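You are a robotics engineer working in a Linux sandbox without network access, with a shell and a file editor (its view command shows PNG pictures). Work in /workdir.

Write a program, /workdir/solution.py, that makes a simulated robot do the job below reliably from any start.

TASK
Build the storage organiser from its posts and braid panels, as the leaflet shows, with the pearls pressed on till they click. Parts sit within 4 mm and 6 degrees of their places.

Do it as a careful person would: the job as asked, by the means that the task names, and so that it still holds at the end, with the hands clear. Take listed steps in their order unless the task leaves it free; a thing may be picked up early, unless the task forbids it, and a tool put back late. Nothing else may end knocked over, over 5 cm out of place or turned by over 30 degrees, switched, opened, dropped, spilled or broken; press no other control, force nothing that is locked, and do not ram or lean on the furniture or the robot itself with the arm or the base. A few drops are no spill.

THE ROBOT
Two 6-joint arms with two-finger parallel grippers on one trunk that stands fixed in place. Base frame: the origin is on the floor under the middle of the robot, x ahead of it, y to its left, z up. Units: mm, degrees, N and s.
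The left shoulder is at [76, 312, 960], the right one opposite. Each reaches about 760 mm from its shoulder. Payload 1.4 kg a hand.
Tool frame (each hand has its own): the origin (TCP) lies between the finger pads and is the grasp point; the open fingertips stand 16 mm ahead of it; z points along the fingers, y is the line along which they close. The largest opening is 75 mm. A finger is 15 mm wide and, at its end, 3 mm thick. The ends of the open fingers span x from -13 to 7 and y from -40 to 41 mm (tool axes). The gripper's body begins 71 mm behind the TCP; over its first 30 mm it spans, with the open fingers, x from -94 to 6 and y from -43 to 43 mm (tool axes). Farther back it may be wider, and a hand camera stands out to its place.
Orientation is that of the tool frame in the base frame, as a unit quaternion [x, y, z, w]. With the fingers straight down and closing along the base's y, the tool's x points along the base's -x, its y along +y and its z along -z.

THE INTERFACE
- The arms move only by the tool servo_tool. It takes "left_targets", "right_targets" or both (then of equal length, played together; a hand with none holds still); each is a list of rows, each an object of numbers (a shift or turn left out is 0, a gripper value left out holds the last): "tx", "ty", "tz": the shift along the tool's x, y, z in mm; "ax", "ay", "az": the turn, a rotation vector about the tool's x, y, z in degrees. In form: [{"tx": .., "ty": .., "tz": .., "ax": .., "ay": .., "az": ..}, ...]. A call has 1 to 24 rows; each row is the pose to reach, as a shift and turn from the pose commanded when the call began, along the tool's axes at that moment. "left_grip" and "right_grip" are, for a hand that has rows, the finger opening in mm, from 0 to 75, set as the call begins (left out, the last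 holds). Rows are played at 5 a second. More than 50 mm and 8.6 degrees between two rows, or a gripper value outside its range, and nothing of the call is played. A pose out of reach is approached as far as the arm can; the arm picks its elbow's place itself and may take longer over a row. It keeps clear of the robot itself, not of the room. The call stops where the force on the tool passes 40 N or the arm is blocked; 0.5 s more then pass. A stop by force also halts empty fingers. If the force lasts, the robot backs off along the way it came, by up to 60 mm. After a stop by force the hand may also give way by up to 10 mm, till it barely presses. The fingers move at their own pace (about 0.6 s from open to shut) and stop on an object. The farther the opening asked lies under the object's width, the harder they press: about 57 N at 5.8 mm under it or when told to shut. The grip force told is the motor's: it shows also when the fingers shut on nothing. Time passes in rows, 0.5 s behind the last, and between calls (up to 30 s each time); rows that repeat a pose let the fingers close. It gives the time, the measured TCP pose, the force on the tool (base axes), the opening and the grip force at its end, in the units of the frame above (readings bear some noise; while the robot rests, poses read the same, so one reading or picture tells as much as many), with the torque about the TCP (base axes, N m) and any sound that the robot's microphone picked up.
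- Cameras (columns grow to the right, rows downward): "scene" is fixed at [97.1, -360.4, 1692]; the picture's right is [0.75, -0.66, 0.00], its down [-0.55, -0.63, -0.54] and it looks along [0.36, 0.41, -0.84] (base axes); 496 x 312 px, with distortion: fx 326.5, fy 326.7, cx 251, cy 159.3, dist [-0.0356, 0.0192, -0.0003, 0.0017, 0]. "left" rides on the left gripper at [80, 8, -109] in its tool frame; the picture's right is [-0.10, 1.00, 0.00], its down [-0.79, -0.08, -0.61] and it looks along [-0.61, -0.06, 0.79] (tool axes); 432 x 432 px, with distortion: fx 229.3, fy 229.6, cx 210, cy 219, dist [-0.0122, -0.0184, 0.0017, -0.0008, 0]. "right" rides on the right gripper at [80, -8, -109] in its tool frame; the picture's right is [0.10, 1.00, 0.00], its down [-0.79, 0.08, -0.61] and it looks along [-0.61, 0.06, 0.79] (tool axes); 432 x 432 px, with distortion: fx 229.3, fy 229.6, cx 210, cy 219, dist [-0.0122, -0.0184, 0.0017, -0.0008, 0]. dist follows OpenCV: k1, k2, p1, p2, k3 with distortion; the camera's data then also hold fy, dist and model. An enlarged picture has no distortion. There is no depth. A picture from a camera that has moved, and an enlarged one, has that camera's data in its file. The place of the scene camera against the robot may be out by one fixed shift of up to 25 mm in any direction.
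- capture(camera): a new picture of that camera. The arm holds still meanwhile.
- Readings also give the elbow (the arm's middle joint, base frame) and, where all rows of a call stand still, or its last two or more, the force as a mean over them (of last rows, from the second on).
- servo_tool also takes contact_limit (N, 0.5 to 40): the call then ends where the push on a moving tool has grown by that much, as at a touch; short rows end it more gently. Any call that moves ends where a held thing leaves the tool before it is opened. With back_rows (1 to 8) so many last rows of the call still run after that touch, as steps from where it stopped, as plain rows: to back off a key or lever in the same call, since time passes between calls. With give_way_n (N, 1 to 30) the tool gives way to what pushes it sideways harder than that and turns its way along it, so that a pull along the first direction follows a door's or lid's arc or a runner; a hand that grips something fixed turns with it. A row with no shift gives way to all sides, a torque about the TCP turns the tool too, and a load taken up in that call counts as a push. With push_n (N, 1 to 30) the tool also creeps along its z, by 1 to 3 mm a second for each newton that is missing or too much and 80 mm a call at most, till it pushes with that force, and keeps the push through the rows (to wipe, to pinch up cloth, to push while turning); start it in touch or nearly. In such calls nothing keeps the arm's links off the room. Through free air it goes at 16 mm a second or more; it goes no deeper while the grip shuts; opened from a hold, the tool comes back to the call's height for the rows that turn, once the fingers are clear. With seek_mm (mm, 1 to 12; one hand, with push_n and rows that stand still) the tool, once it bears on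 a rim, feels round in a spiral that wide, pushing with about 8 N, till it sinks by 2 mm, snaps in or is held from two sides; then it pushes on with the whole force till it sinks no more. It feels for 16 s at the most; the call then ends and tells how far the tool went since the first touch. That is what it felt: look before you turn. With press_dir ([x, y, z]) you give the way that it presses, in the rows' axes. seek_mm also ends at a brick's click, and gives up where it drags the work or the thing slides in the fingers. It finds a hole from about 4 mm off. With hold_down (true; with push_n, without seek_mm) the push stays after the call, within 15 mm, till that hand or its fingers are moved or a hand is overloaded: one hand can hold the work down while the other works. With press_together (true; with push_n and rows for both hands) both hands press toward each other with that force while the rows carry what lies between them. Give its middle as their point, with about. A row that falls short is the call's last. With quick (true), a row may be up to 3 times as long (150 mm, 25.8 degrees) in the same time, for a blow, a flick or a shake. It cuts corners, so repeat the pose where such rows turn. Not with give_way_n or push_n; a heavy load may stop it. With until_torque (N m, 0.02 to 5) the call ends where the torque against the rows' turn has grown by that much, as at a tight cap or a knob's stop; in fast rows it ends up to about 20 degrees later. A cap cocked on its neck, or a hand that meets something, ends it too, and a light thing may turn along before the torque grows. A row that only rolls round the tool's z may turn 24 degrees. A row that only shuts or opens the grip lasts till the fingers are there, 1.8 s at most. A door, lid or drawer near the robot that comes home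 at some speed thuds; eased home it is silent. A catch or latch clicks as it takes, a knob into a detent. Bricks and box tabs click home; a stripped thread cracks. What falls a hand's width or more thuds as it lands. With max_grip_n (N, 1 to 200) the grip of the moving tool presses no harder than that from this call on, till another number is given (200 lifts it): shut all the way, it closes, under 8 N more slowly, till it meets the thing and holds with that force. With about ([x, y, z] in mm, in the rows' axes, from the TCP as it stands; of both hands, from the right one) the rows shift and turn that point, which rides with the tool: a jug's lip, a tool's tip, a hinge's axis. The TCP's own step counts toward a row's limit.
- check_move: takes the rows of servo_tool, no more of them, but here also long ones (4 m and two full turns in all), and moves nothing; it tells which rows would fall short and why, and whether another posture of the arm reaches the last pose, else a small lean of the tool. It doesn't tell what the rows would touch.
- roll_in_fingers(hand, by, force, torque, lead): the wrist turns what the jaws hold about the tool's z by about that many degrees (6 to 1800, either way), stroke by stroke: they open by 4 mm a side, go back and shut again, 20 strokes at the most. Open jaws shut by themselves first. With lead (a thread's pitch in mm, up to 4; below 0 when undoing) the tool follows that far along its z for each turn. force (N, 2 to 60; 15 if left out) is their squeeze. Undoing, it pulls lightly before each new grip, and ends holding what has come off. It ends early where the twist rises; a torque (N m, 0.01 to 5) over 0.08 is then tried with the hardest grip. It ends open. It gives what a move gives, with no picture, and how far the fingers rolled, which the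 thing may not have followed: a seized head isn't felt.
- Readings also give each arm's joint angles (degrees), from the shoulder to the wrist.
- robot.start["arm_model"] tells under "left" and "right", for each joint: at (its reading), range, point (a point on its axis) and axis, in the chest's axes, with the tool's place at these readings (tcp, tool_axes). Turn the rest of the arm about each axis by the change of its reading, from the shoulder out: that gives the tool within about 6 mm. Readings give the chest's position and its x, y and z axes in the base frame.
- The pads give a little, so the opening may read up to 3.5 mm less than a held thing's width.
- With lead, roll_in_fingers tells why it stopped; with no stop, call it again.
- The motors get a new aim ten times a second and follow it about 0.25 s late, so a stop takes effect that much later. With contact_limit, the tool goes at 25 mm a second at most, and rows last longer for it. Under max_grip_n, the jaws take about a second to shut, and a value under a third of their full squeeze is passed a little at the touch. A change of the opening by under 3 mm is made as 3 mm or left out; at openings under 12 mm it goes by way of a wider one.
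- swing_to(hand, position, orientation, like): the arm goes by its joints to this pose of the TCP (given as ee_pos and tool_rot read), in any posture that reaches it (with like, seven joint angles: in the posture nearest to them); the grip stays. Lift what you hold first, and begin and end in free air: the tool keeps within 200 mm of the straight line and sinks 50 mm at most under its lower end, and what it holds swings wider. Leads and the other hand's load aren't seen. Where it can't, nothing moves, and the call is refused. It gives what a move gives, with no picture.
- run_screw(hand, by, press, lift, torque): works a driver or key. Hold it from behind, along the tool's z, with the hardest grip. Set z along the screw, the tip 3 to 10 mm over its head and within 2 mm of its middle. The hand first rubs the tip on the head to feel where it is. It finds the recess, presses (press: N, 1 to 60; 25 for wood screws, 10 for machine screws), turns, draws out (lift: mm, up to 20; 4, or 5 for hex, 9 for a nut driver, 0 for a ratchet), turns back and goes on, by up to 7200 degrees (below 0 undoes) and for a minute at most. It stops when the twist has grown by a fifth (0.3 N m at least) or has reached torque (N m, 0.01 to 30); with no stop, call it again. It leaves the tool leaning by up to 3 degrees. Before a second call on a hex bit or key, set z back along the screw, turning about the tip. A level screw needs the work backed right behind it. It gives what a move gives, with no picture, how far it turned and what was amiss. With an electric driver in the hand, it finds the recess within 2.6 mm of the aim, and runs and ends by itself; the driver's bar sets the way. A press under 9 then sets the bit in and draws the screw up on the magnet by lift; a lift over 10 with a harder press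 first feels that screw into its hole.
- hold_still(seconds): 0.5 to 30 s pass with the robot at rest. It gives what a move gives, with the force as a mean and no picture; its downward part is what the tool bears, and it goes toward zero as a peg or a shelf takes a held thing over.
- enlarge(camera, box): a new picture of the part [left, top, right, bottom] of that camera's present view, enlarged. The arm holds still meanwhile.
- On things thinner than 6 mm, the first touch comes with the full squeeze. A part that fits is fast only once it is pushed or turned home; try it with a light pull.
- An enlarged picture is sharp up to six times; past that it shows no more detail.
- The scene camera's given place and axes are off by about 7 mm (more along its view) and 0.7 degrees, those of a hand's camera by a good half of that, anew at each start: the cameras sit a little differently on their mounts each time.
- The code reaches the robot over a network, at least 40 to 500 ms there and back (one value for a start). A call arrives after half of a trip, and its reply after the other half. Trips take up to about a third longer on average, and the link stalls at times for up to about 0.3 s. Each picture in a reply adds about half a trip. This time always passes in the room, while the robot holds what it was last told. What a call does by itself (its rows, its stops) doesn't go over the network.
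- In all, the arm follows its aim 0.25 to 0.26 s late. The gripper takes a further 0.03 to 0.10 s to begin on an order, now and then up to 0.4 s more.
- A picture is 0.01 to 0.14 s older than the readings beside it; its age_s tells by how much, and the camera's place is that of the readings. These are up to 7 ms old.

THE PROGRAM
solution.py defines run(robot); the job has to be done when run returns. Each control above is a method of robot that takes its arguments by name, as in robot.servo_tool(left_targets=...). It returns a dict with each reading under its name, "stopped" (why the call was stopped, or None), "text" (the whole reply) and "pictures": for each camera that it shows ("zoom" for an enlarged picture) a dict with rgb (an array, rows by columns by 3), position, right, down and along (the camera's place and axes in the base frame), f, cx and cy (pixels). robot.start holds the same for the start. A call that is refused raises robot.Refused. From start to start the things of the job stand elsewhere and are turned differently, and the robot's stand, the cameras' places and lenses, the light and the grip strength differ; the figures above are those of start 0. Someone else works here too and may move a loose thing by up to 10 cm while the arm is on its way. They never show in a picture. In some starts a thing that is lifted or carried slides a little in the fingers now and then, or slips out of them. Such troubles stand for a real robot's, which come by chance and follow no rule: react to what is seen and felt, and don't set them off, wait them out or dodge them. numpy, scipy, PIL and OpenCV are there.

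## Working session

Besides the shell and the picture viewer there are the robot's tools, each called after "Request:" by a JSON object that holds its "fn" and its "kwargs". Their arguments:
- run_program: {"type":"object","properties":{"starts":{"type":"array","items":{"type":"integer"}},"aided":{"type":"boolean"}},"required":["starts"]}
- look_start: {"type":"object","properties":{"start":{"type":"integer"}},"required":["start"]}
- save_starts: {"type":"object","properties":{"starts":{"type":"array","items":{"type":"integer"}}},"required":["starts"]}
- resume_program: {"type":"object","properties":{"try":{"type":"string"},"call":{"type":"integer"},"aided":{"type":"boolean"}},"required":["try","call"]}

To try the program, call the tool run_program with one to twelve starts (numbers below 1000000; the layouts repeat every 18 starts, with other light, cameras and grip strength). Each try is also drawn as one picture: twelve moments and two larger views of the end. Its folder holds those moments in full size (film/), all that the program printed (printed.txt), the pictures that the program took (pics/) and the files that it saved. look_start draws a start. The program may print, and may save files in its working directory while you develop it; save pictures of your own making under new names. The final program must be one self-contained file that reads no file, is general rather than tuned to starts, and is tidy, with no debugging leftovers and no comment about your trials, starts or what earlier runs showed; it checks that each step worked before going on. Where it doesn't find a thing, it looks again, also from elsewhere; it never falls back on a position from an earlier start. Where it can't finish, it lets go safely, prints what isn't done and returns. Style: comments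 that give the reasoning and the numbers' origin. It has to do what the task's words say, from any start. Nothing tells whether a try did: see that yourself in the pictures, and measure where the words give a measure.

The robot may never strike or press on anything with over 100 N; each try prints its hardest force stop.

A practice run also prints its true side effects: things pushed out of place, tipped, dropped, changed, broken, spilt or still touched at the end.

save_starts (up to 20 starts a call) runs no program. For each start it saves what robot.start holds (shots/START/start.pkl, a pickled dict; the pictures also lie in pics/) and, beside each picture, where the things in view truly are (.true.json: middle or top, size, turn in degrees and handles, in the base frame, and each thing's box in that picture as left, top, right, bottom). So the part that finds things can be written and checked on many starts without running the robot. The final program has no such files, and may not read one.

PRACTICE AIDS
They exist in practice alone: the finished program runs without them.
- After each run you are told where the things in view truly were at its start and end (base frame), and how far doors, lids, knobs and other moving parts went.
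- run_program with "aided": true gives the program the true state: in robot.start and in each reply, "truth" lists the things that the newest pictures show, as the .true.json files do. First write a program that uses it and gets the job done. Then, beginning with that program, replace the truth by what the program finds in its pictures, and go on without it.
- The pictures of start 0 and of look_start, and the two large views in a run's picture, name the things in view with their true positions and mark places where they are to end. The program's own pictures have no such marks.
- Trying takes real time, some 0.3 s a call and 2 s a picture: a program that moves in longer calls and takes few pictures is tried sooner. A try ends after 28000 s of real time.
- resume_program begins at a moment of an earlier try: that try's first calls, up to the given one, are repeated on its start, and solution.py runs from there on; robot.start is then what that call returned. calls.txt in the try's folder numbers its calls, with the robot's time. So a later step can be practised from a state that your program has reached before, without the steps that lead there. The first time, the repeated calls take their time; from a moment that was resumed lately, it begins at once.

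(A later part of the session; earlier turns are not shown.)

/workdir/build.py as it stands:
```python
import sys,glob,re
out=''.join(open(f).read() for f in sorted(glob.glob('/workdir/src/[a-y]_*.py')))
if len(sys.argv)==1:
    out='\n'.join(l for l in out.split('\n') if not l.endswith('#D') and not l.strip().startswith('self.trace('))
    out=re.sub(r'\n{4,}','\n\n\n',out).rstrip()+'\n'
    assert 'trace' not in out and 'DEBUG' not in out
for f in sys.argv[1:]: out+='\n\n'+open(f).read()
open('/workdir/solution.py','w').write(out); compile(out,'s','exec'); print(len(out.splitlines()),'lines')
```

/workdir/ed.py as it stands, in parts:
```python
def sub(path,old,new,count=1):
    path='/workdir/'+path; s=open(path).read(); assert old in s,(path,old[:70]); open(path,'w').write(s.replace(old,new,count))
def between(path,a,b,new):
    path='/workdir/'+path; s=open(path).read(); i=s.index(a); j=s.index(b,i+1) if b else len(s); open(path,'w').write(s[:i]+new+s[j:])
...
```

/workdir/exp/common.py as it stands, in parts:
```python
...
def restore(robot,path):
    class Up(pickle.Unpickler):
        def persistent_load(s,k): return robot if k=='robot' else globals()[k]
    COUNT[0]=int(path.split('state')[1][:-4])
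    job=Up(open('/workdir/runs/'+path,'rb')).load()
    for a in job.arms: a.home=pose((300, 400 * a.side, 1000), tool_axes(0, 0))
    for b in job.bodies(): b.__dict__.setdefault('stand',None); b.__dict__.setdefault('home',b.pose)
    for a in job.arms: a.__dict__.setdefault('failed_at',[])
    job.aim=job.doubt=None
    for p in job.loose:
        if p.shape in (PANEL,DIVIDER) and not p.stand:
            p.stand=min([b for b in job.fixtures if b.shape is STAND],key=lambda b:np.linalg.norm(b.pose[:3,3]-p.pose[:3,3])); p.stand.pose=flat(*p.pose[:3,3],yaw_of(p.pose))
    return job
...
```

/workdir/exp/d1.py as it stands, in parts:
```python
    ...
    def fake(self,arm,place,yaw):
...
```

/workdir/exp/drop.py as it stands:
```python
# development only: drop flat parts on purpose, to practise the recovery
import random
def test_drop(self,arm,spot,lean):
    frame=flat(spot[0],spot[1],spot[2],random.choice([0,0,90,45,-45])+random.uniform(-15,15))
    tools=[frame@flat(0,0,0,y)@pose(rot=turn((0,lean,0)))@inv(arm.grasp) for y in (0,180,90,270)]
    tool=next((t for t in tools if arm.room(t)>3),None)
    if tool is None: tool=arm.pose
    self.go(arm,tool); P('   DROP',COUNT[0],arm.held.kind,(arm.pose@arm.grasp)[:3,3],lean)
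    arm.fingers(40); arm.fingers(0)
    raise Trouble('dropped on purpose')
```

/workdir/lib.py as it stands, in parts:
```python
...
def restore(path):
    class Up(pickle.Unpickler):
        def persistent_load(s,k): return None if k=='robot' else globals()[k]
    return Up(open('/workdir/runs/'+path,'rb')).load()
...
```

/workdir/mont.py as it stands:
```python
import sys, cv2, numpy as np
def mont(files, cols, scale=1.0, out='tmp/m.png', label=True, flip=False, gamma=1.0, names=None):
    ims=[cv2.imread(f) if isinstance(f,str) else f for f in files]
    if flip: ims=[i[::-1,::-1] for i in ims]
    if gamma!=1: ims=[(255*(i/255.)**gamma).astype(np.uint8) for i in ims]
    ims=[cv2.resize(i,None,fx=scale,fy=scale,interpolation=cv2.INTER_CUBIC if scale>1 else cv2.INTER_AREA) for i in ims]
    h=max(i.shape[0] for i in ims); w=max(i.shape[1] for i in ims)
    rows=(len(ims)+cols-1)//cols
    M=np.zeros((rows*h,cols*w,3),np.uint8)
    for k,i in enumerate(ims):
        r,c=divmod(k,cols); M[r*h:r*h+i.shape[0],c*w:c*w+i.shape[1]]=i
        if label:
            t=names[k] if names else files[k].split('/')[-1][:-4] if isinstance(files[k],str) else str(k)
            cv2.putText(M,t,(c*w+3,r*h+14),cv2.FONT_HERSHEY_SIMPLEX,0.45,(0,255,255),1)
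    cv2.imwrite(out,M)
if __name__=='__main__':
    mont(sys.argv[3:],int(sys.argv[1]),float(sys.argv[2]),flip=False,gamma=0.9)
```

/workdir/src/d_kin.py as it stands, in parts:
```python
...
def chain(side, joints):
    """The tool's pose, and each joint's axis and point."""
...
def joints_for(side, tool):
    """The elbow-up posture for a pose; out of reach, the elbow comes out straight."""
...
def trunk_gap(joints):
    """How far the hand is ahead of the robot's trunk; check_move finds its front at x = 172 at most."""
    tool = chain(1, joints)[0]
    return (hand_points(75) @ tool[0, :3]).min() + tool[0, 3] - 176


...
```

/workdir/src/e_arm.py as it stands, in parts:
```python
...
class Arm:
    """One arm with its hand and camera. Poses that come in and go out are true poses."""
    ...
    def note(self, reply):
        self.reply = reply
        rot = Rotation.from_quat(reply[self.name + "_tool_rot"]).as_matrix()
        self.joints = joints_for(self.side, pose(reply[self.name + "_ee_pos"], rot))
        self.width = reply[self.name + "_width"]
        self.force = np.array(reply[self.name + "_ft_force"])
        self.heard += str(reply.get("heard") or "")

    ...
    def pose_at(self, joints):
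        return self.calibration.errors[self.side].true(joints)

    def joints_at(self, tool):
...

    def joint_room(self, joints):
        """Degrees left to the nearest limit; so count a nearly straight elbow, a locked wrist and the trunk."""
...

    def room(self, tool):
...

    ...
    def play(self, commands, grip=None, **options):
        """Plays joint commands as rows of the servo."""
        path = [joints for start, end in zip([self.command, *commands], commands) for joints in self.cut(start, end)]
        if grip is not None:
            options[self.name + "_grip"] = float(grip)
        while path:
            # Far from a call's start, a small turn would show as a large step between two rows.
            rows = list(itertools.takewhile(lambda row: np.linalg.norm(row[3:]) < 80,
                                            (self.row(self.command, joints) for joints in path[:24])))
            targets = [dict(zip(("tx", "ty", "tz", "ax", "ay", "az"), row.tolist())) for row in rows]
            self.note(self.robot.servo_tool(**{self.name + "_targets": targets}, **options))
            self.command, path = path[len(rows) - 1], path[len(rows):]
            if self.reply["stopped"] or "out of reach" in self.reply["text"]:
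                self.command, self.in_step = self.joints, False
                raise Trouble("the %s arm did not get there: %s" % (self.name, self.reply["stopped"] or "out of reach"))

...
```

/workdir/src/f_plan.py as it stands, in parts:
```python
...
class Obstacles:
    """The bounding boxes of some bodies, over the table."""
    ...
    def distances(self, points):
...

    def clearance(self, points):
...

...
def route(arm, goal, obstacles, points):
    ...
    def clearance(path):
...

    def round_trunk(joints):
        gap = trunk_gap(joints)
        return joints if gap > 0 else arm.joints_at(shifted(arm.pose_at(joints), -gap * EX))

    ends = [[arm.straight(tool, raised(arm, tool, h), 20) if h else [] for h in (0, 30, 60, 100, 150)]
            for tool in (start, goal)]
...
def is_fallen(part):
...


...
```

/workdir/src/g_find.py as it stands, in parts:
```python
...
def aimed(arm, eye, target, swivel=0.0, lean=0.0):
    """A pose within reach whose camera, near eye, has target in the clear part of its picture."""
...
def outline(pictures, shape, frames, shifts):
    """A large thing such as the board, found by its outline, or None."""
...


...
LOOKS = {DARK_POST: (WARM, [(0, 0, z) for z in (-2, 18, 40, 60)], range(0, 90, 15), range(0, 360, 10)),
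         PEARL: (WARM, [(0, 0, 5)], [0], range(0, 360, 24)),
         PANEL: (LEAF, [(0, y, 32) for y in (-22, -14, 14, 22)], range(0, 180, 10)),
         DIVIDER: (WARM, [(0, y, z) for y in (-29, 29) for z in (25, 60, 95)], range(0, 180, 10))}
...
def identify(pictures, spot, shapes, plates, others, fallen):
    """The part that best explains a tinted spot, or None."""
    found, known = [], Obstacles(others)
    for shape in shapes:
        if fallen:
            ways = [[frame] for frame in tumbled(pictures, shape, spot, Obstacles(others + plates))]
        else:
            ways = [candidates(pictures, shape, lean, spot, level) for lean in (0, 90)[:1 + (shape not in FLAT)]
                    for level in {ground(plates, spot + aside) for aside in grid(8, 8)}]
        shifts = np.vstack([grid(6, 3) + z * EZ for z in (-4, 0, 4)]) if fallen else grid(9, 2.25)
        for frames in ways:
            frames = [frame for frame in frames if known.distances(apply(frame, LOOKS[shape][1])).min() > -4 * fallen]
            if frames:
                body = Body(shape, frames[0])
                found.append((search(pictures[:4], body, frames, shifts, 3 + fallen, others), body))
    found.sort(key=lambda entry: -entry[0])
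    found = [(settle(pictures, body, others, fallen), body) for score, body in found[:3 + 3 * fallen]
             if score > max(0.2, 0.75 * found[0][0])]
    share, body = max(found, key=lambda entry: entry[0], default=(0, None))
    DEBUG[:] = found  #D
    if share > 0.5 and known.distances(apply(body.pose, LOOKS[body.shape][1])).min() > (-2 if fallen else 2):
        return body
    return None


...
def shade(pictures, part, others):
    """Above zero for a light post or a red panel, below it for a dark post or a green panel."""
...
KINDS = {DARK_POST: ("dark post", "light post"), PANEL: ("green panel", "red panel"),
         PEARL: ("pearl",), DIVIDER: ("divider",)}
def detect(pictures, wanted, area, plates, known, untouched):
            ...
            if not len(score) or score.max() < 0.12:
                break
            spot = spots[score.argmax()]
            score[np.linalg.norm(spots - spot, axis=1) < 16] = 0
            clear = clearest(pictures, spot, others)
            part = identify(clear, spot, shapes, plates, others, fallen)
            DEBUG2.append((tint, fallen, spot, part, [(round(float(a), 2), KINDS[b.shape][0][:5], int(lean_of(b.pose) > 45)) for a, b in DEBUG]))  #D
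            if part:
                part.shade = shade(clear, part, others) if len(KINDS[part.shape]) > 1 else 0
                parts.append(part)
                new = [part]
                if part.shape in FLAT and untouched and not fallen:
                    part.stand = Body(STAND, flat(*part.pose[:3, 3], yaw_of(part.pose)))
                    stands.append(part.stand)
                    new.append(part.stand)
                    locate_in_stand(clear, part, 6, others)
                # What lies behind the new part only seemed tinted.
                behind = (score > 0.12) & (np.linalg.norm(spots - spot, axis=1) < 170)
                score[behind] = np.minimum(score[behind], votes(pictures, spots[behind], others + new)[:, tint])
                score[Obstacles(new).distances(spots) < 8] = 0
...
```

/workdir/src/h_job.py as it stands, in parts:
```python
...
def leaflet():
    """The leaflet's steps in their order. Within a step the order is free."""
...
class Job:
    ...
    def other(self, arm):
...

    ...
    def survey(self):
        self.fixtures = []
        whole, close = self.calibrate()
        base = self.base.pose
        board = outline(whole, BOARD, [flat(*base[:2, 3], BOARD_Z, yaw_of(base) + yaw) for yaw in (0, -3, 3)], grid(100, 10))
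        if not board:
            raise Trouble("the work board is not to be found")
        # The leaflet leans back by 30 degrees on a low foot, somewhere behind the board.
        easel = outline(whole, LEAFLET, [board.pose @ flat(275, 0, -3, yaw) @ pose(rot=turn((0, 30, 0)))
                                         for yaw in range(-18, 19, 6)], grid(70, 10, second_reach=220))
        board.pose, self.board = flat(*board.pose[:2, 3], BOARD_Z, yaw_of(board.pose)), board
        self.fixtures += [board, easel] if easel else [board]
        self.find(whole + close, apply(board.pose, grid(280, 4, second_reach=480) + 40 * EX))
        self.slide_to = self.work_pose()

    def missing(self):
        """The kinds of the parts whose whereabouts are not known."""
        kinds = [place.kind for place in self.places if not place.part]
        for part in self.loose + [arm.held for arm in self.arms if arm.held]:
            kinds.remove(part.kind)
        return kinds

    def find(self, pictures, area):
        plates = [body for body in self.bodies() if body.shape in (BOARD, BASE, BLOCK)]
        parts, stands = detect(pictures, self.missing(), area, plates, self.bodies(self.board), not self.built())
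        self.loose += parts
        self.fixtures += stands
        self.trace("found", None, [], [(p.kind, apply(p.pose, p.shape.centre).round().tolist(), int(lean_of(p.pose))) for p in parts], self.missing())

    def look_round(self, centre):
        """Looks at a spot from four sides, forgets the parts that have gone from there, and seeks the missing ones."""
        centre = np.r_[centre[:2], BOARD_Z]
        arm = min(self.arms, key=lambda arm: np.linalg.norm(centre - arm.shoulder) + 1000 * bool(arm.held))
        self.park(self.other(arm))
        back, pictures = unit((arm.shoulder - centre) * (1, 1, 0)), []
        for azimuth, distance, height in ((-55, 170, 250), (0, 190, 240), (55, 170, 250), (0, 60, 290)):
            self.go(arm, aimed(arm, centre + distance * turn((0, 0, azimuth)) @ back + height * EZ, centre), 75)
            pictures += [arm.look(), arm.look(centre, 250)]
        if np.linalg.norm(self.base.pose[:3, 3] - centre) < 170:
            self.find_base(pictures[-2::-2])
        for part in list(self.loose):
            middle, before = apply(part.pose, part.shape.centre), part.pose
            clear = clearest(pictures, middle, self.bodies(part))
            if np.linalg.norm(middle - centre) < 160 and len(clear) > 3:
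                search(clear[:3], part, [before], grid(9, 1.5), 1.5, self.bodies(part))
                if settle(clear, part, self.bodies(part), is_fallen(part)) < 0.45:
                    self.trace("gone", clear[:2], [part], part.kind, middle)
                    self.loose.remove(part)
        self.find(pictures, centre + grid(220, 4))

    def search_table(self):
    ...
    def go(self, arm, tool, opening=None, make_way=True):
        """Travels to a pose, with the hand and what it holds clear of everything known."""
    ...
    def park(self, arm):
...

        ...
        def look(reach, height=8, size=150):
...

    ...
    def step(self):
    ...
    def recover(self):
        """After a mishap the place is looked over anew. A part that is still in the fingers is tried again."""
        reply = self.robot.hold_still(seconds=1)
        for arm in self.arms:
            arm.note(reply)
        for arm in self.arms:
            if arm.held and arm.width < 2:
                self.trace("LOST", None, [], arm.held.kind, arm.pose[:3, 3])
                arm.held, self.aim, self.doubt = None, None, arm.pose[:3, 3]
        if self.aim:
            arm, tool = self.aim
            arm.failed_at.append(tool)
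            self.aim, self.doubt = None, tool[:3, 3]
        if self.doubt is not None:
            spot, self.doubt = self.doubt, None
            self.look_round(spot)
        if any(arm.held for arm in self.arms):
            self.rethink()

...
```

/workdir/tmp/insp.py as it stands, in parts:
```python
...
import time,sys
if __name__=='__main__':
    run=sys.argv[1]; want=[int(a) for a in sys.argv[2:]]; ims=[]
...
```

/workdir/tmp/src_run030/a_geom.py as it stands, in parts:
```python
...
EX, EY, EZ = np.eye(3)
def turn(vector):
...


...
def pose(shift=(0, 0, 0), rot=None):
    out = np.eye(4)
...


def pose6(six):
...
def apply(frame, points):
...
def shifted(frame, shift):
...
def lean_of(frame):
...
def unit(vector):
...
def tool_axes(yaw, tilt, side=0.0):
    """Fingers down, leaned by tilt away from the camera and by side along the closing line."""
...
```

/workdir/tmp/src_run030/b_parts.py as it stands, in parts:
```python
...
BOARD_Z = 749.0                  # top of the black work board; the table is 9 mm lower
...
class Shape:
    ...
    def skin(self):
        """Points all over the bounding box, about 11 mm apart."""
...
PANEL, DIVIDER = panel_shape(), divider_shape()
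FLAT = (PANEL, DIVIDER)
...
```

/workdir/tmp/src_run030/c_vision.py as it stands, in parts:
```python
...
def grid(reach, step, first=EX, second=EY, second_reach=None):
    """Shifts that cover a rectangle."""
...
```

View /workdir/tmp/m.png

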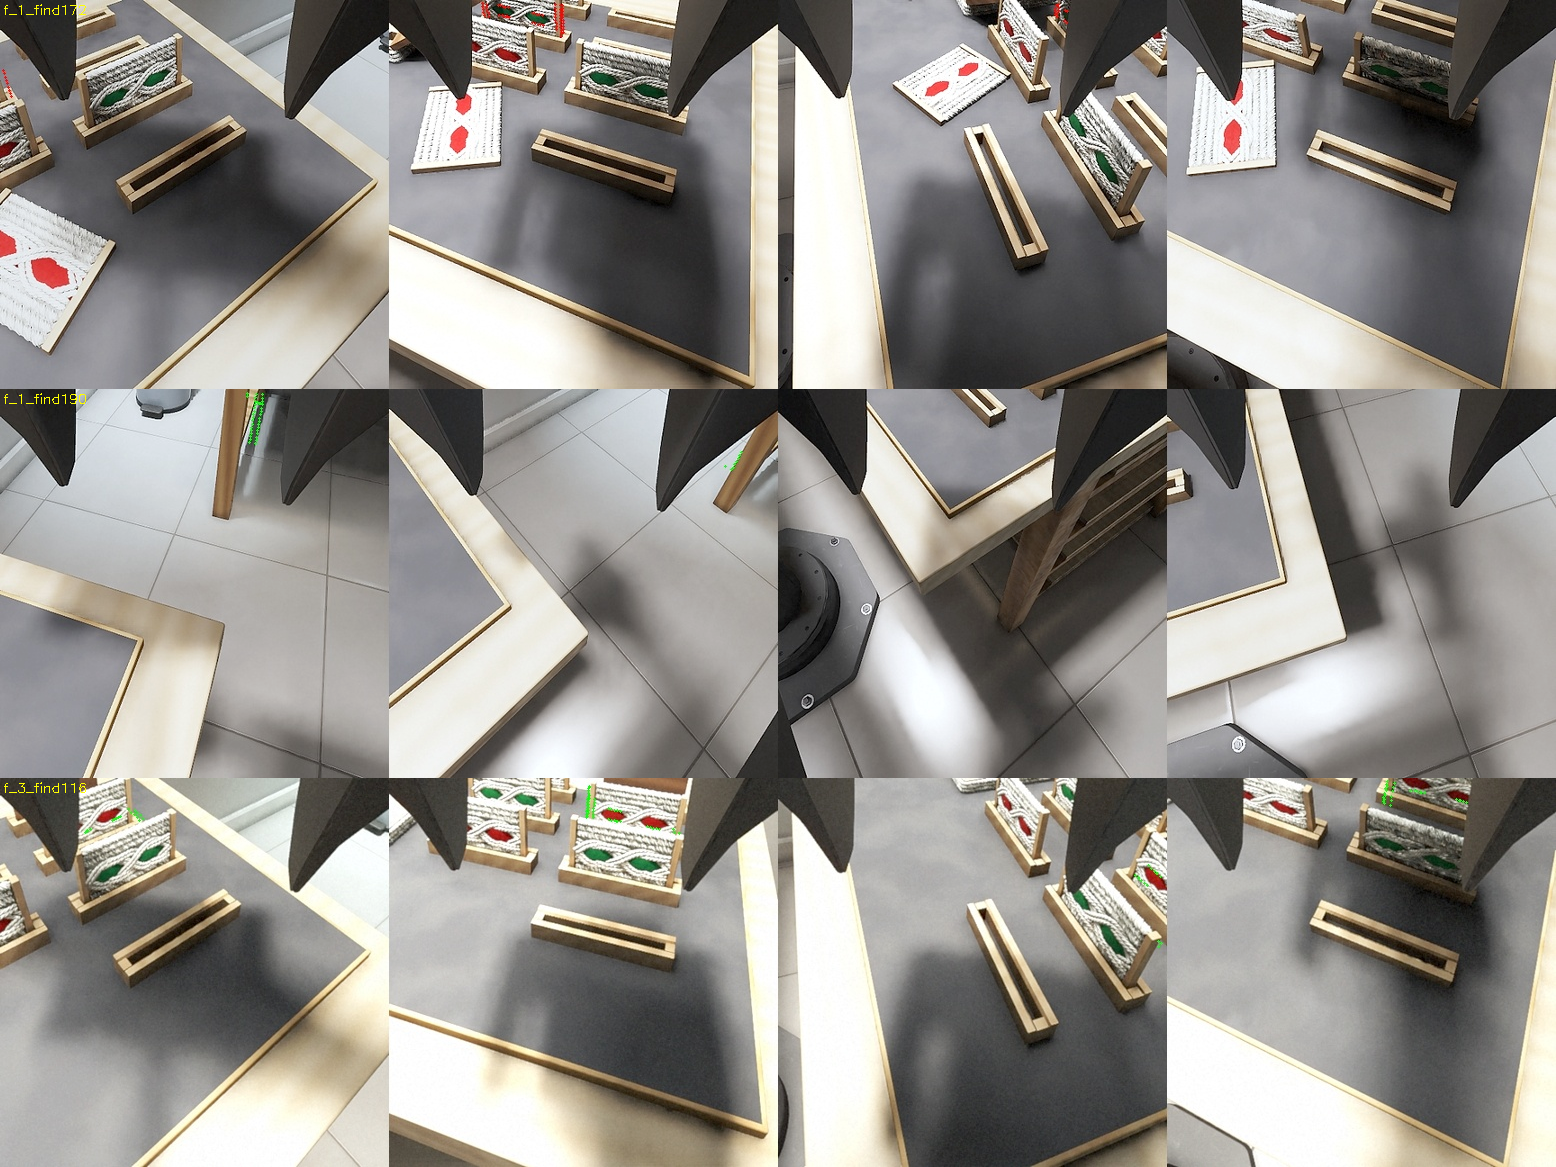

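```bash
cd /workdir && cat ed.py | head -20; cat > /tmp/e1.py <<'E'
from ed import *
sub(F,'''    def round_trunk(joints):
        gap = trunk_gap(joints)
        return joints if gap > 0 else arm.joints_at(shifted(arm.pose_at(joints), -gap * EX))
''','''    def round_trunk(joints):
        # Leaning the upper arm forward leaves the hand's axes, and so the wrist, as they are.
        leaning = [joints + degrees * np.array([0, 1, -1, 0, 0, 0]) for degrees in range(25)]
        return next((joints for joints in leaning if trunk_gap(joints) > 0), joints)
''')
sub(G,'''    if share > 0.5 and known.distances(apply(body.pose, LOOKS[body.shape][1])).min() > (-2 if fallen else 2):
        return body
    return None
''','''    if share < (0.56 if fallen else 0.5) or known.distances(apply(body.pose, LOOKS[body.shape][1])).min() < (-2 if fallen else 2):
        return None
    # A find that cuts through a known panel is that panel, seen once more.
    panels = [other for other in others if other.shape in FLAT]
    return None if fallen and panels and Obstacles(panels).distances(apply(body.pose, body.shape.skin())).min() < -2 else body
''')
sub(G,'''                part.shade = shade(clear, part, others) if len(KINDS[part.shape]) > 1 else 0
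                parts.append(part)
''','''                part.shade = shade(clear, part, others) if len(KINDS[part.shape]) > 1 else 0
            if part and (part.shape is not PANEL or KINDS[PANEL][int(part.shade > 0)] in wanted):
                parts.append(part)
''')
sub(J,'''        self.find(whole + close, apply(board.pose, grid(280, 4, second_reach=480) + 40 * EX))
''','''        self.find(whole + close, self.table())
''')
sub(J,'''    def missing(self):
''','''    def table(self):
        """Level points that cover the board, the table's strip round it, and the room behind it."""
        return apply(self.board.pose, grid(280, 4, second_reach=480) + 40 * EX)

    def missing(self):
''')
sub(J,'''int(lean_of(p.pose))) for p in parts], self.missing())
''','''int(lean_of(p.pose))) for p in parts], self.missing())
        return parts
''')
between(J,'    def look_round(self, centre):','        if np.linalg.norm(self.base.pose[:3, 3] - centre) < 170:','''    def look_round(self, centre, farther=True):
        """Looks at a spot from four sides, forgets the parts that have gone from there, and seeks the missing ones."""
        centre = np.r_[centre[:2], BOARD_Z]
        arm = min(self.arms, key=lambda arm: np.linalg.norm(centre - arm.shoulder) + 1000 * bool(arm.held))
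        self.park(self.other(arm))
        back, pictures = unit((arm.shoulder - centre) * (1, 1, 0)), []
        for azimuth, distance, height in ((-55, 170, 250), (0, 190, 240), (55, 170, 250), (0, 60, 290)):
            with contextlib.suppress(Trouble):      # the view from wherever the hand has got to will do
                self.go(arm, aimed(arm, centre + distance * turn((0, 0, azimuth)) @ back + height * EZ, centre), 75)
            pictures += [arm.look(), arm.look(centre, 250)]
''')
sub(J,'''        self.find(pictures, centre + grid(220, 4))
''','''        distance = np.abs(self.table() - centre).max(1)
        self.find(pictures, self.table()[distance < 135])
        # What shows only at the rim of the pictures is believed once it has been looked at in its turn.
        rumours = self.find(pictures, self.table()[(distance > 125) & (distance < 240)]) if farther else []
        self.loose = [part for part in self.loose if part not in rumours]
        for part in rumours:
            self.look_round(apply(part.pose, part.shape.centre), farther=False)
''')
E
python3 /tmp/e1.py; head -20 src/a_geom.py; grep -n "def between" -A8 ed.py; grep -n "def skin" -A12 src/b_parts.py
```

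```text
def sub(path,old,new,count=1):
    path='/workdir/'+path; s=open(path).read(); assert old in s,(path,old[:70]); open(path,'w').write(s.replace(old,new,count))
def between(path,a,b,new):
    path='/workdir/'+path; s=open(path).read(); i=s.index(a); j=s.index(b,i+1) if b else len(s); open(path,'w').write(s[:i]+new+s[j:])
A,B,C,D,E,F,G,J=['src/'+n+'.py' for n in 'a_geom b_parts c_vision d_kin e_arm f_plan g_find h_job'.split()]
import copy
import functools
import itertools

import cv2
import numpy as np
from scipy.spatial import ConvexHull, cKDTree
from scipy.spatial.distance import cdist
from scipy.spatial.transform import Rotation

# ---------------------------------------------------------------- geometry
# A pose is a 4 x 4 matrix. Lengths are mm, angles degrees.

EX, EY, EZ = np.eye(3)


def turn(vector):
    return cv2.Rodrigues(np.radians(np.asarray(vector, float)))[0]


3:def between(path,a,b,new):
4-    path='/workdir/'+path; s=open(path).read(); i=s.index(a); j=s.index(b,i+1) if b else len(s); open(path,'w').write(s[:i]+new+s[j:])
5-A,B,C,D,E,F,G,J=['src/'+n+'.py' for n in 'a_geom b_parts c_vision d_kin e_arm f_plan g_find h_job'.split()]
32:    def skin(self):
33-        """Points all over the bounding box, about 11 mm apart."""
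34-        cells = np.stack(np.meshgrid(*[np.linspace(-1, 1, int(h / 5.5) + 2) for h in self.half]), -1)
35-        return self.centre + self.half * cells[np.abs(cells).max(-1) == 1]
36-
37-    def edges(self, eye):
38-        rows = self.straight
39-        for solid in self.solids:
40-            rows = rows[~solid.hides(eye, rows[:, :3], -0.35)]
41-        return np.r_[rows, self.curved(eye)] if self.curved else rows
42-
43-
44-def circle(centre, axis, radius, count):
```

```bash
cd /workdir && cat > /tmp/e2.py <<'E'
from ed import *
sub(A,'import copy\n','import contextlib\nimport copy\n')
sub(J,'''            spot, self.doubt = self.doubt, None
            self.look_round(spot)
''','''            self.look_round(self.doubt)
            self.doubt = None
''')
E
python3 /tmp/e2.py; cat > tmp/fake.py <<'E'
# kinematic fake robot: catches exceptions in the motion code. fake.py RUN/findN.pkl
from lib import *
import sys,time
cv2.setNumThreads(1)
class Fake:
    class Refused(Exception): pass
    def __init__(s,job):
        s.job=job; s.T={a.name:chain(a.side,a.joints)[0] for a in job.arms}; s.w={a.name:a.width for a in job.arms}; s.n=0
    def reply(s):
        s.n+=1; r=dict(stopped=None,text='',heard='snap')
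        for k,T in s.T.items(): r|={k+'_ee_pos':T[:3,3],k+'_tool_rot':Rotation.from_matrix(T[:3,:3]).as_quat(),k+'_width':s.w[k],k+'_ft_force':[0,0,0]}
        return r
    def hold_still(s,**k): return s.reply()
    def swing_to(s,hand,position,orientation): s.T[hand]=pose(position,Rotation.from_quat(orientation).as_matrix()); return s.reply()
    def servo_tool(s,**k):
        for n in s.T:
            if n+'_targets' in k:
                s.T[n]=s.T[n]@pose6(np.array(list(k[n+'_targets'][-1].values())))
                if n+'_grip' in k:
                    arm,grasp,fin=s.job.carrying or (None,None,None)
                    s.w[n]=k[n+'_grip'] or (grasp.width-1 if arm.name==n else 5)
        return s.reply()
def faked(job):
    job.robot=Fake(job)
    for a in job.arms: a.robot=job.robot; a.command=a.joints
    Arm.look=lambda *a,**k:None; Job.refind=lambda *a:None; Job.inspect=lambda *a,**k:None; Job.review=lambda s:[]
    Job.trace=lambda s,what,p,b,*a: print('  ',s.robot.n,what,*a) if what in('PLAN','TROUBLE','passed','rethink') else None
    Job.look_round=lambda *a,**k:print('   look round')
if __name__=='__main__':
  for a in sys.argv[1:]:
    job,pictures,area=restore(a); job.find(pictures,area); faked(job); print(a,job.missing())
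    for pl,l in zip(job.places,[p for s in leaflet() for p in s]):
        if pl.kind.endswith('post') and not pl.part:
            pl.part=next(p for p in job.loose if p.kind==pl.kind); job.loose.remove(pl.part); pl.part.pose=job.base.pose@pl.frame
    job.slide_to=None; job.aim=None
    while any(is_fallen(p) for p in job.loose) or any(a.held for a in job.arms): job.step()
E
timeout 400 python3 tmp/fake.py 032_start1/find144.pkl 032_start8/find116.pkl 030_start21/find460.pkl 2>&1 | tail -30 | cut -c1-200
```

```text
032_start1/find144.pkl []
   0 PLAN red panel [ 387. -121.  751.] 89 right hand_over cost 226 tilt 9 skew 8 [360.  50.] 62.0
   14 passed 61.0 5 [0. 0. 0. 0. 0. 0.]
032_start8/find116.pkl []
   0 PLAN red panel [432.   2. 767.] 97 left hand_over cost 161 tilt 9 skew 0 [430.   0.] 62.0
   13 passed 61.0 5 [0. 0. 0. 0. 0. 0.]
Traceback (most recent call last):
  File "/workdir/tmp/fake.py", line 36, in <module>
    while any(is_fallen(p) for p in job.loose) or any(a.held for a in job.arms): job.step()
                                                                                 ~~~~~~~~^^
  File "/workdir/src/h_job.py", line 838, in step
    finish(arm, *grasp.goal)
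    ~~~~~~^^^^^^^^^^^^^^^^^^
  File "/workdir/src/h_job.py", line 527, in insert_panel
    self.watch(arm, self.mouth(place)[:3, 3], 100)
    ~~~~~~~~~~^^^^^^^^^^^^^^^^^^^^^^^^^^^^^^^^^^^^
  File "/workdir/src/h_job.py", line 380, in watch
    self.go(other, viewpoint(other, target, unit(np.cross(EZ, sight)), obstacles, list(map(arm.joints_at, tools))),
    ~~~~~~~^^^^^^^^^^^^^^^^^^^^^^^^^^^^^^^^^^^^^^^^^^^^^^^^^^^^^^^^^^^^^^^^^^^^^^^^^^^^^^^^^^^^^^^^^^^^^^^^^^^^^^^^
  File "/workdir/src/h_job.py", line 222, in go
    arm.follow(up)
    ~~~~~~~~~~^^^^
  File "/workdir/src/e_arm.py", line 99, in follow
    raise Trouble("the way is out of the %s arm's reach" % self.name)
lib.Trouble: the way is out of the left arm's reach
```

```bash
cd /workdir && cat > tmp/g3.py <<'E'
import sys; sys.path.insert(0,'tmp')
from fake import *
import lib
job,pictures,area=restore('032_start8/find116.pkl'); job.find(pictures,area); faked(job)
for pl in job.places:
    if pl.kind.endswith('post') and not pl.part:
        pl.part=next(p for p in job.loose if p.kind==pl.kind); job.loose.remove(pl.part); pl.part.pose=job.base.pose@pl.frame
job.slide_to=None; job.aim=None
r=lib.route
def rr(arm,goal,obs,pts):
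    legs=r(arm,goal,obs,pts)
    print(arm.name,'from',arm.pose[:3,3],arm.joints,'%.1f'%arm.joint_room(arm.joints),'gap %.0f'%obs.clearance(arm.outline(arm.pose,pts)),'to',goal[:3,3],'%.1f'%arm.room(goal),[(len(l),round(float(min(map(arm.joint_room,l),default=99)),1)) for l in legs]); return legs
lib.route=rr
while any(is_fallen(p) for p in job.loose) or any(a.held for a in job.arms): job.step()
E
timeout 400 python3 tmp/g3.py 2>&1 | grep -v "^ *File\|^  *[~^]" | cut -c1-220 | head -20
```

```text
   0 PLAN red panel [432.   2. 767.] 97 left hand_over cost 161 tilt 9 skew 0 [430.   0.] 62.0
left from [381.16  62.46 946.34] [ 38.46  29.98  72.35  67.46  87.64 -15.18] 8.4 gap 95 to [441.26  15.94 828.16] 25.2 [(0, 99.0), (16, 8.6), (2, 24.3)]
left from [448.04  12.19 811.95] [32.93 47.43 75.05 44.3  89.74 59.61] 24.5 gap -9 to [ 430.    0. 1030.] 47.6 [(6, 11.7), (19, 12.3), (0, 99.0)]
right from [ 298.16 -399.24  998.95] [-19.15   5.12  95.31  78.31  90.18 -18.23] -1.0 gap 227 to [ 366.88 -110.28 1010.28] 15.7 [(0, 99.0), (29, 0.0), (0, 99.0)]
   13 passed 61.0 5 [0. 0. 0. 0. 0. 0.]
left from [ 368.34   50.92 1050.5 ] [ 32.59 -22.54 138.33 -14.72  81.92  36.87] 18.5 gap 29 to [ 300.  400. 1000.] -3.9 [(0, 99.0), (20, -3.9), (0, 99.0)]
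right from [ 412.34  -43.57 1008.51] [ 24.19   0.48 145.86 -58.7   58.47   9.42] 22.3 gap 81 to [444.88  45.47 918.83] 21.8 [(0, 99.0), (22, 21.8), (0, 99.0)]
left from [ 298.45  400.85 1000.02] [-19.98   4.43  95.13  77.73  90.4  -21.33] -5.6 gap 215 to [335.79 167.1  924.57] 17.4 [(2, -25.7), (10, -22.6), (8, 17.4)]
Traceback (most recent call last):
lib.Trouble: the way is out of the left arm's reach
```

```bash
cd /workdir && cat > tmp/g4.py <<'E'
from lib import *
for x,z,t in [(300,1000,0),(320,1000,10),(330,990,12),(340,990,15),(350,1000,18),(330,975,14),(350,985,20)]:
    j=joints_for(1,pose((x,400,z),tool_axes(0,t))); print(x,z,t,j,trunk_gap(j))
E
timeout 100 python3 -c "exec(open('tmp/g4.py').read())"; grep -n "home" src/*.py | grep -v "part.home\|held.home" | cut -c1-170
```

```text
300 1000 0 [-19.4    6.41  93.27  80.32  90.   -19.4 ] 24.000000000000114
320 1000 10 [-20.02   1.87  97.22  71.51  86.59 -19.74] 24.855091556414436
330 990 12 [-19.75   2.03  99.34  67.32  85.97 -19.35] 31.443748719306086
340 990 15 [-19.69   1.45 100.07  64.32  85.   -19.07] 36.60795100389316
350 1000 18 [-19.62   0.99  98.56  63.44  84.04 -18.73] 42.12132603986589
330 975 14 [-20.15   0.26 104.63  61.94  85.22 -19.6 ] 28.181721796039852
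350 985 20 [-20.02  -0.88 104.1   57.9   83.28 -18.9 ] 39.33034086565445
src/c_vision.py:11:        self.home = frame        # where a part rested before it was taken
src/e_arm.py:29:        self.home = pose((300, 400 * side, 1000), tool_axes(0, 0))     # before its shoulder, out of the way
src/h_job.py:97:            arm.swing(arm.joints_at(arm.home))
src/h_job.py:119:            arm.swing(arm.joints_at(arm.home))
src/h_job.py:231:        if np.linalg.norm(arm.pose[:3, 3] - arm.home[:3, 3]) > 30:
src/h_job.py:232:            self.go(arm, arm.home, make_way=False)
src/h_job.py:468:                log += ["home", where(), arm.force[2]]  #D
src/h_job.py:476:        """Lets go of a part that is home, and draws the hand away. A post is looked at first."""
src/h_job.py:551:        self.trace("panel home", None, [], heights(), arm.force)
```

```bash
cd /workdir && cat > /tmp/e3.py <<'E'
from ed import *
sub(E,'pose((300, 400 * side, 1000), tool_axes(0, 0))','pose((330, 400 * side, 995), tool_axes(0, 14))')
sub('exp/common.py','pose((300, 400 * a.side, 1000), tool_axes(0, 0))','pose((330, 400 * a.side, 995), tool_axes(0, 14))')
sub('tmp/fake.py','a.robot=job.robot; a.command=a.joints','a.robot=job.robot; a.command=a.joints; a.home=pose((330, 400 * a.side, 995), tool_axes(0, 14))')
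E
python3 /tmp/e3.py; (timeout 500 python3 tmp/fake.py 032_start8/find116.pkl 030_start21/find460.pkl 032_start0/find115.pkl 032_start14/find115.pkl 2>&1 | tail -30 | cut -c1-200 > tmp/o1.txt &  timeout 500 python3 tmp/v5.py 1 3 4 7 8 9 13 15 2>&1 | cut -c1-200 | tail -30 > tmp/o2.txt; wait); cat tmp/o1.txt tmp/o2.txt
```

```text
032_start8/find116.pkl []
   0 PLAN red panel [432.   2. 767.] 97 left hand_over cost 161 tilt 9 skew 0 [430.   0.] 62.0
   13 passed 61.0 5 [0. 0. 0. 0. 0. 0.]
030_start21/find460.pkl []
   0 PLAN green panel [427. -66. 762.] 72 right hand_over cost 245 tilt 27 skew 8 [430.   0.] 62.0
   12 passed 61.0 5 [0. 0. 0. 0. 0. 0.]
032_start0/find115.pkl []
   0 PLAN red panel [ 368. -133.  753.] 90 right hand_over cost 215 tilt 25 skew 8 [430. -50.] 62.0
   12 passed 61.0 5 [0. 0. 0. 0. 0. 0.]
032_start14/find115.pkl []
   0 PLAN red panel [363. -16. 753.] 90 right hand_over cost 230 tilt 18 skew 0 [430. -50.] 62.0
   13 passed 61.0 5 [0. 0. 0. 0. 0. 0.]
1 [-42.5   1.6 -18.   -0.1   0.3  -0. ] [250.6 -88.8 -19.4  -2.7  30.   13.6] 3
Traceback (most recent call last):
  File "/workdir/tmp/v5.py", line 10, in <module>
    parts,stands=detect(W+Z,[p.kind for p in job.places],apply(b,grid(280,4,second_reach=470)),plates,known)
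                 ~~~~~~^^^^^^^^^^^^^^^^^^^^^^^^^^^^^^^^^^^^^^^^^^^^^^^^^^^^^^^^^^^^^^^^^^^^^^^^^^^^^^^^^^^^^
TypeError: detect() missing 1 required positional argument: 'untouched'
```

```bash
cd /workdir && sed -i 's/,plates,known)/,plates,known,True)/' tmp/v5.py && (timeout 900 python3 tmp/v5.py 1 3 4 7 8 9 13 15 > tmp/o2.txt 2>&1 &) ; python3 build.py exp/common.py exp/drop.py exp/d1.py
```

```text
2633 lines
```

Request:
{"fn": "run_program", "kwargs": {"starts": [0,1,3,8,14]}}

```text
start 0: the program ran to its end; ended at 734 s after 319 calls; force stops 0; side effects: none; picture: runs/033_start0/film.png
truly, at the start (base frame, mm): organiser base middle [500.0, 0.0, 757.0], turned -90.0 degrees; corner post middle [550.0, 411.0, 792.0], turned 36.0 degrees; corner post middle [649.0, 318.0, 783.0], turned -102.0 degrees; dark post middle [426.0, 285.0, 788.0], turned -13.0 degrees; dark post middle [504.0, 392.0, 788.0], turned -25.0 degrees; corner post middle [331.0, 265.0, 792.0], turned 146.0 degrees; corner post middle [611.0, 387.0, 792.0], turned 40.0 degrees; braid panel middle [580.0, -210.0, 780.0], turned -90.0 degrees; braid panel middle [515.0, -335.0, 780.0], turned -90.0 degrees; braid panel middle [450.0, -210.0, 780.0], turned -90.0 degrees; braid panel middle [385.0, -335.0, 780.0], turned -90.0 degrees; braid panel middle [450.0, -335.0, 780.0], turned -90.0 degrees; braid panel middle [515.0, -210.0, 780.0], turned -90.0 degrees; handle divider middle [580.0, -335.0, 803.0], turned -90.0 degrees; pearl finial middle [441.0, 429.0, 761.0], turned 15.0 degrees; pearl finial middle [501.0, 348.0, 761.0], turned 123.0 degrees
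truly, at the end (base frame, mm): organiser base middle [500.0, 0.0, 757.0], turned -90.0 degrees; corner post middle [550.0, 411.0, 792.0], turned 36.0 degrees; corner post middle [649.0, 318.0, 783.0], turned -102.0 degrees; dark post middle [426.0, 285.0, 788.0], turned -13.0 degrees; dark post middle [504.0, 392.0, 788.0], turned -25.0 degrees; corner post middle [331.0, 265.0, 792.0], turned 146.0 degrees; corner post middle [611.0, 387.0, 792.0], turned 41.0 degrees; braid panel middle [580.0, -210.0, 780.0], turned -90.0 degrees; braid panel middle [515.0, -335.0, 780.0], turned -90.0 degrees; braid panel middle [450.0, -210.0, 780.0], turned -90.0 degrees; braid panel middle [384.0, -54.0, 760.0], turned 148.0 degrees; braid panel middle [379.0, 201.0, 780.0], turned -17.0 degrees; braid panel middle [515.0, -210.0, 780.0], turned -90.0 degrees; handle divider middle [313.0, 58.0, 752.0], turned 44.0 degrees; pearl finial middle [441.0, 429.0, 761.0], turned 15.0 degrees; pearl finial middle [501.0, 348.0, 761.0], turned 123.0 degrees

start 1: the program ran to its end; ended at 386 s after 187 calls; force stops 0; side effects: none; picture: runs/033_start1/film.png
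truly, at the start (base frame, mm): organiser base middle [500.0, 100.0, 757.0], turned -90.0 degrees; corner post middle [635.0, 345.0, 783.0], turned 62.0 degrees; corner post middle [329.0, 387.0, 792.0], turned -52.0 degrees; dark post middle [660.0, 395.0, 779.0], turned 23.0 degrees; dark post middle [369.0, 255.0, 788.0], turned -157.0 degrees; corner post middle [395.0, 417.0, 792.0], turned -24.0 degrees; corner post middle [355.0, 477.0, 792.0], turned 177.0 degrees; braid panel middle [580.0, -110.0, 780.0], turned -90.0 degrees; braid panel middle [515.0, -235.0, 780.0], turned -90.0 degrees; braid panel middle [450.0, -110.0, 780.0], turned -90.0 degrees; braid panel middle [385.0, -235.0, 780.0], turned -90.0 degrees; braid panel middle [450.0, -235.0, 780.0], turned -90.0 degrees; braid panel middle [515.0, -110.0, 780.0], turned -90.0 degrees; handle divider middle [580.0, -235.0, 803.0], turned -90.0 degrees; pearl finial middle [317.0, 319.0, 761.0], turned 75.0 degrees; pearl finial middle [657.0, 438.0, 752.0], turned 155.0 degrees
truly, at the end (base frame, mm): organiser base middle [500.0, 100.0, 757.0], turned -90.0 degrees; corner post middle [635.0, 345.0, 783.0], turned 62.0 degrees; corner post middle [329.0, 387.0, 792.0], turned -52.0 degrees; dark post middle [660.0, 395.0, 779.0], turned 23.0 degrees; dark post middle [369.0, 255.0, 788.0], turned -157.0 degrees; corner post middle [395.0, 417.0, 792.0], turned -24.0 degrees; corner post middle [355.0, 477.0, 792.0], turned 177.0 degrees; braid panel middle [580.0, -110.0, 780.0], turned -90.0 degrees; braid panel middle [515.0, -235.0, 780.0], turned -90.0 degrees; braid panel middle [450.0, -110.0, 780.0], turned -90.0 degrees; braid panel middle [405.0, -17.0, 780.0], turned 150.0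 degrees; braid panel middle [450.0, -235.0, 780.0], turned -90.0 degrees; braid panel middle [515.0, -110.0, 780.0], turned -90.0 degrees; handle divider middle [322.0, 49.0, 752.0], turned -136.0 degrees; pearl finial middle [317.0, 319.0, 761.0], turned 75.0 degrees; pearl finial middle [657.0, 438.0, 752.0], turned 155.0 degrees
STUCK no grasp takes the divider on

start 3: the program ran to its end; ended at 605 s after 227 calls; force stops 0; side effects: none; picture: runs/033_start3/film.png
truly, at the start (base frame, mm): organiser base middle [550.0, 100.0, 757.0], turned -90.0 degrees; corner post middle [699.0, 406.0, 783.0], turned -164.0 degrees; corner post middle [542.0, 481.0, 792.0], turned 158.0 degrees; dark post middle [378.0, 310.0, 788.0], turned -105.0 degrees; dark post middle [454.0, 321.0, 788.0], turned -81.0 degrees; corner post middle [405.0, 503.0, 792.0], turned -71.0 degrees; corner post middle [505.0, 359.0, 792.0], turned 12.0 degrees; braid panel middle [630.0, -110.0, 780.0], turned -90.0 degrees; braid panel middle [565.0, -235.0, 780.0], turned -90.0 degrees; braid panel middle [500.0, -110.0, 780.0], turned -90.0 degrees; braid panel middle [435.0, -235.0, 780.0], turned -90.0 degrees; braid panel middle [500.0, -235.0, 780.0], turned -90.0 degrees; braid panel middle [565.0, -110.0, 780.0], turned -90.0 degrees; handle divider middle [630.0, -235.0, 803.0], turned -90.0 degrees; pearl finial middle [412.0, 455.0, 761.0], turned 151.0 degrees; pearl finial middle [465.0, 484.0, 761.0], turned -101.0 degrees
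truly, at the end (base frame, mm): organiser base middle [550.0, 100.0, 757.0], turned -90.0 degrees; corner post middle [699.0, 406.0, 783.0], turned -164.0 degrees; corner post middle [542.0, 481.0, 792.0], turned 158.0 degrees; dark post middle [378.0, 310.0, 788.0], turned -105.0 degrees; dark post middle [454.0, 321.0, 788.0], turned -81.0 degrees; corner post middle [405.0, 503.0, 792.0], turned -71.0 degrees; corner post middle [505.0, 359.0, 792.0], turned 12.0 degrees; braid panel middle [630.0, -110.0, 780.0], turned -90.0 degrees; braid panel middle [565.0, -235.0, 780.0], turned -90.0 degrees; braid panel middle [500.0, -110.0, 780.0], turned -90.0 degrees; braid panel middle [494.0, 42.0, 768.0], turned -127.0 degrees; braid panel middle [500.0, -235.0, 780.0], turned -90.0 degrees; braid panel middle [565.0, -110.0, 780.0], turned -90.0 degrees; handle divider middle [630.0, -235.0, 803.0], turned -90.0 degrees; pearl finial middle [412.0, 455.0, 761.0], turned 151.0 degrees; pearl finial middle [465.0, 484.0, 761.0], turned -101.0 degrees
STUCK not to be found: red panel

start 8: the program ran to its end; ended at 718 s after 311 calls; force stops 1, the hardest at 50 N; side effects: none; picture: runs/033_start8/film.png
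truly, at the start (base frame, mm): organiser base middle [500.0, 50.0, 757.0], turned -90.0 degrees; corner post middle [451.0, 444.0, 792.0], turned -8.0 degrees; corner post middle [400.0, 387.0, 792.0], turned 95.0 degrees; dark post middle [531.0, 416.0, 788.0], turned -155.0 degrees; dark post middle [409.0, 244.0, 788.0], turned 170.0 degrees; corner post middle [597.0, 453.0, 792.0], turned 90.0 degrees; corner post middle [326.0, 151.0, 792.0], turned -96.0 degrees; braid panel middle [580.0, -160.0, 780.0], turned -90.0 degrees; braid panel middle [515.0, -285.0, 780.0], turned -90.0 degrees; braid panel middle [450.0, -160.0, 780.0], turned -90.0 degrees; braid panel middle [385.0, -285.0, 780.0], turned -90.0 degrees; braid panel middle [450.0, -285.0, 780.0], turned -90.0 degrees; braid panel middle [515.0, -160.0, 780.0], turned -90.0 degrees; handle divider middle [580.0, -285.0, 803.0], turned -90.0 degrees; pearl finial middle [396.0, 105.0, 761.0], turned -52.0 degrees; pearl finial middle [342.0, 336.0, 761.0], turned 119.0 degrees
truly, at the end (base frame, mm): organiser base middle [501.0, 50.0, 757.0], turned -90.0 degrees; corner post middle [451.0, 444.0, 792.0], turned -8.0 degrees; corner post middle [401.0, 387.0, 792.0], turned 95.0 degrees; dark post middle [532.0, 416.0, 788.0], turned -155.0 degrees; dark post middle [410.0, 244.0, 788.0], turned 170.0 degrees; corner post middle [597.0, 453.0, 792.0], turned 91.0 degrees; corner post middle [327.0, 151.0, 792.0], turned -95.0 degrees; braid panel middle [582.0, -160.0, 780.0], turned -90.0 degrees; braid panel middle [511.0, -287.0, 767.0], turned -116.0 degrees; braid panel middle [452.0, -160.0, 780.0], turned -90.0 degrees; braid panel middle [343.0, 63.0, 752.0], turned -113.0 degrees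; braid panel middle [452.0, -284.0, 780.0], turned -90.0 degrees; braid panel middle [517.0, -161.0, 780.0], turned -90.0 degrees; handle divider middle [338.0, -120.0, 752.0], turned -128.0 degrees; pearl finial middle [397.0, 106.0, 761.0], turned -52.0 degrees; pearl finial middle [686.0, 298.0, 755.0], turned -154.0 degrees

start 14: the program ran to its end; ended at 536 s after 239 calls; force stops 0; side effects: none; picture: runs/033_start14/film.png
truly, at the start (base frame, mm): organiser base middle [500.0, -50.0, 757.0], turned -90.0 degrees; corner post middle [314.0, 201.0, 792.0], turned 127.0 degrees; corner post middle [630.0, 262.0, 783.0], turned -23.0 degrees; dark post middle [534.0, 313.0, 788.0], turned 122.0 degrees; dark post middle [606.0, -6.0, 788.0], turned 98.0 degrees; corner post middle [381.0, 180.0, 792.0], turned 37.0 degrees; corner post middle [346.0, 110.0, 792.0], turned 65.0 degrees; braid panel middle [580.0, -260.0, 780.0], turned -90.0 degrees; braid panel middle [515.0, -385.0, 780.0], turned -90.0 degrees; braid panel middle [450.0, -260.0, 780.0], turned -90.0 degrees; braid panel middle [385.0, -385.0, 780.0], turned -90.0 degrees; braid panel middle [450.0, -385.0, 780.0], turned -90.0 degrees; braid panel middle [515.0, -260.0, 780.0], turned -90.0 degrees; handle divider middle [580.0, -385.0, 803.0], turned -90.0 degrees; pearl finial middle [328.0, 317.0, 761.0], turned -154.0 degrees; pearl finial middle [496.0, 356.0, 761.0], turned 94.0 degrees
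truly, at the end (base frame, mm): organiser base middle [500.0, -50.0, 757.0], turned -90.0 degrees; corner post middle [630.0, 262.0, 783.0], turned -23.0 degrees; dark post middle [534.0, 313.0, 788.0], turned 122.0 degrees; dark post middle [606.0, -6.0, 788.0], turned 98.0 degrees; corner post middle [381.0, 180.0, 792.0], turned 37.0 degrees; corner post middle [346.0, 110.0, 792.0], turned 65.0 degrees; braid panel middle [580.0, -260.0, 780.0], turned -90.0 degrees; braid panel middle [515.0, -385.0, 780.0], turned -90.0 degrees; braid panel middle [450.0, -260.0, 780.0], turned -90.0 degrees; braid panel middle [377.0, -45.0, 752.0], turned 148.0 degrees; braid panel middle [450.0, -385.0, 780.0], turned -90.0 degrees; braid panel middle [515.0, -260.0, 780.0], turned -90.0 degrees; handle divider middle [369.0, -45.0, 759.0], turned 86.0 degrees; pearl finial middle [496.0, 356.0, 761.0], turned 94.0 degrees; pearl finial middle [404.0, 132.0, 761.0], turned -76.0 degrees; pearl finial middle [633.0, 176.0, 752.0], turned 92.0 degrees
STUCK no grasp takes the divider on
```

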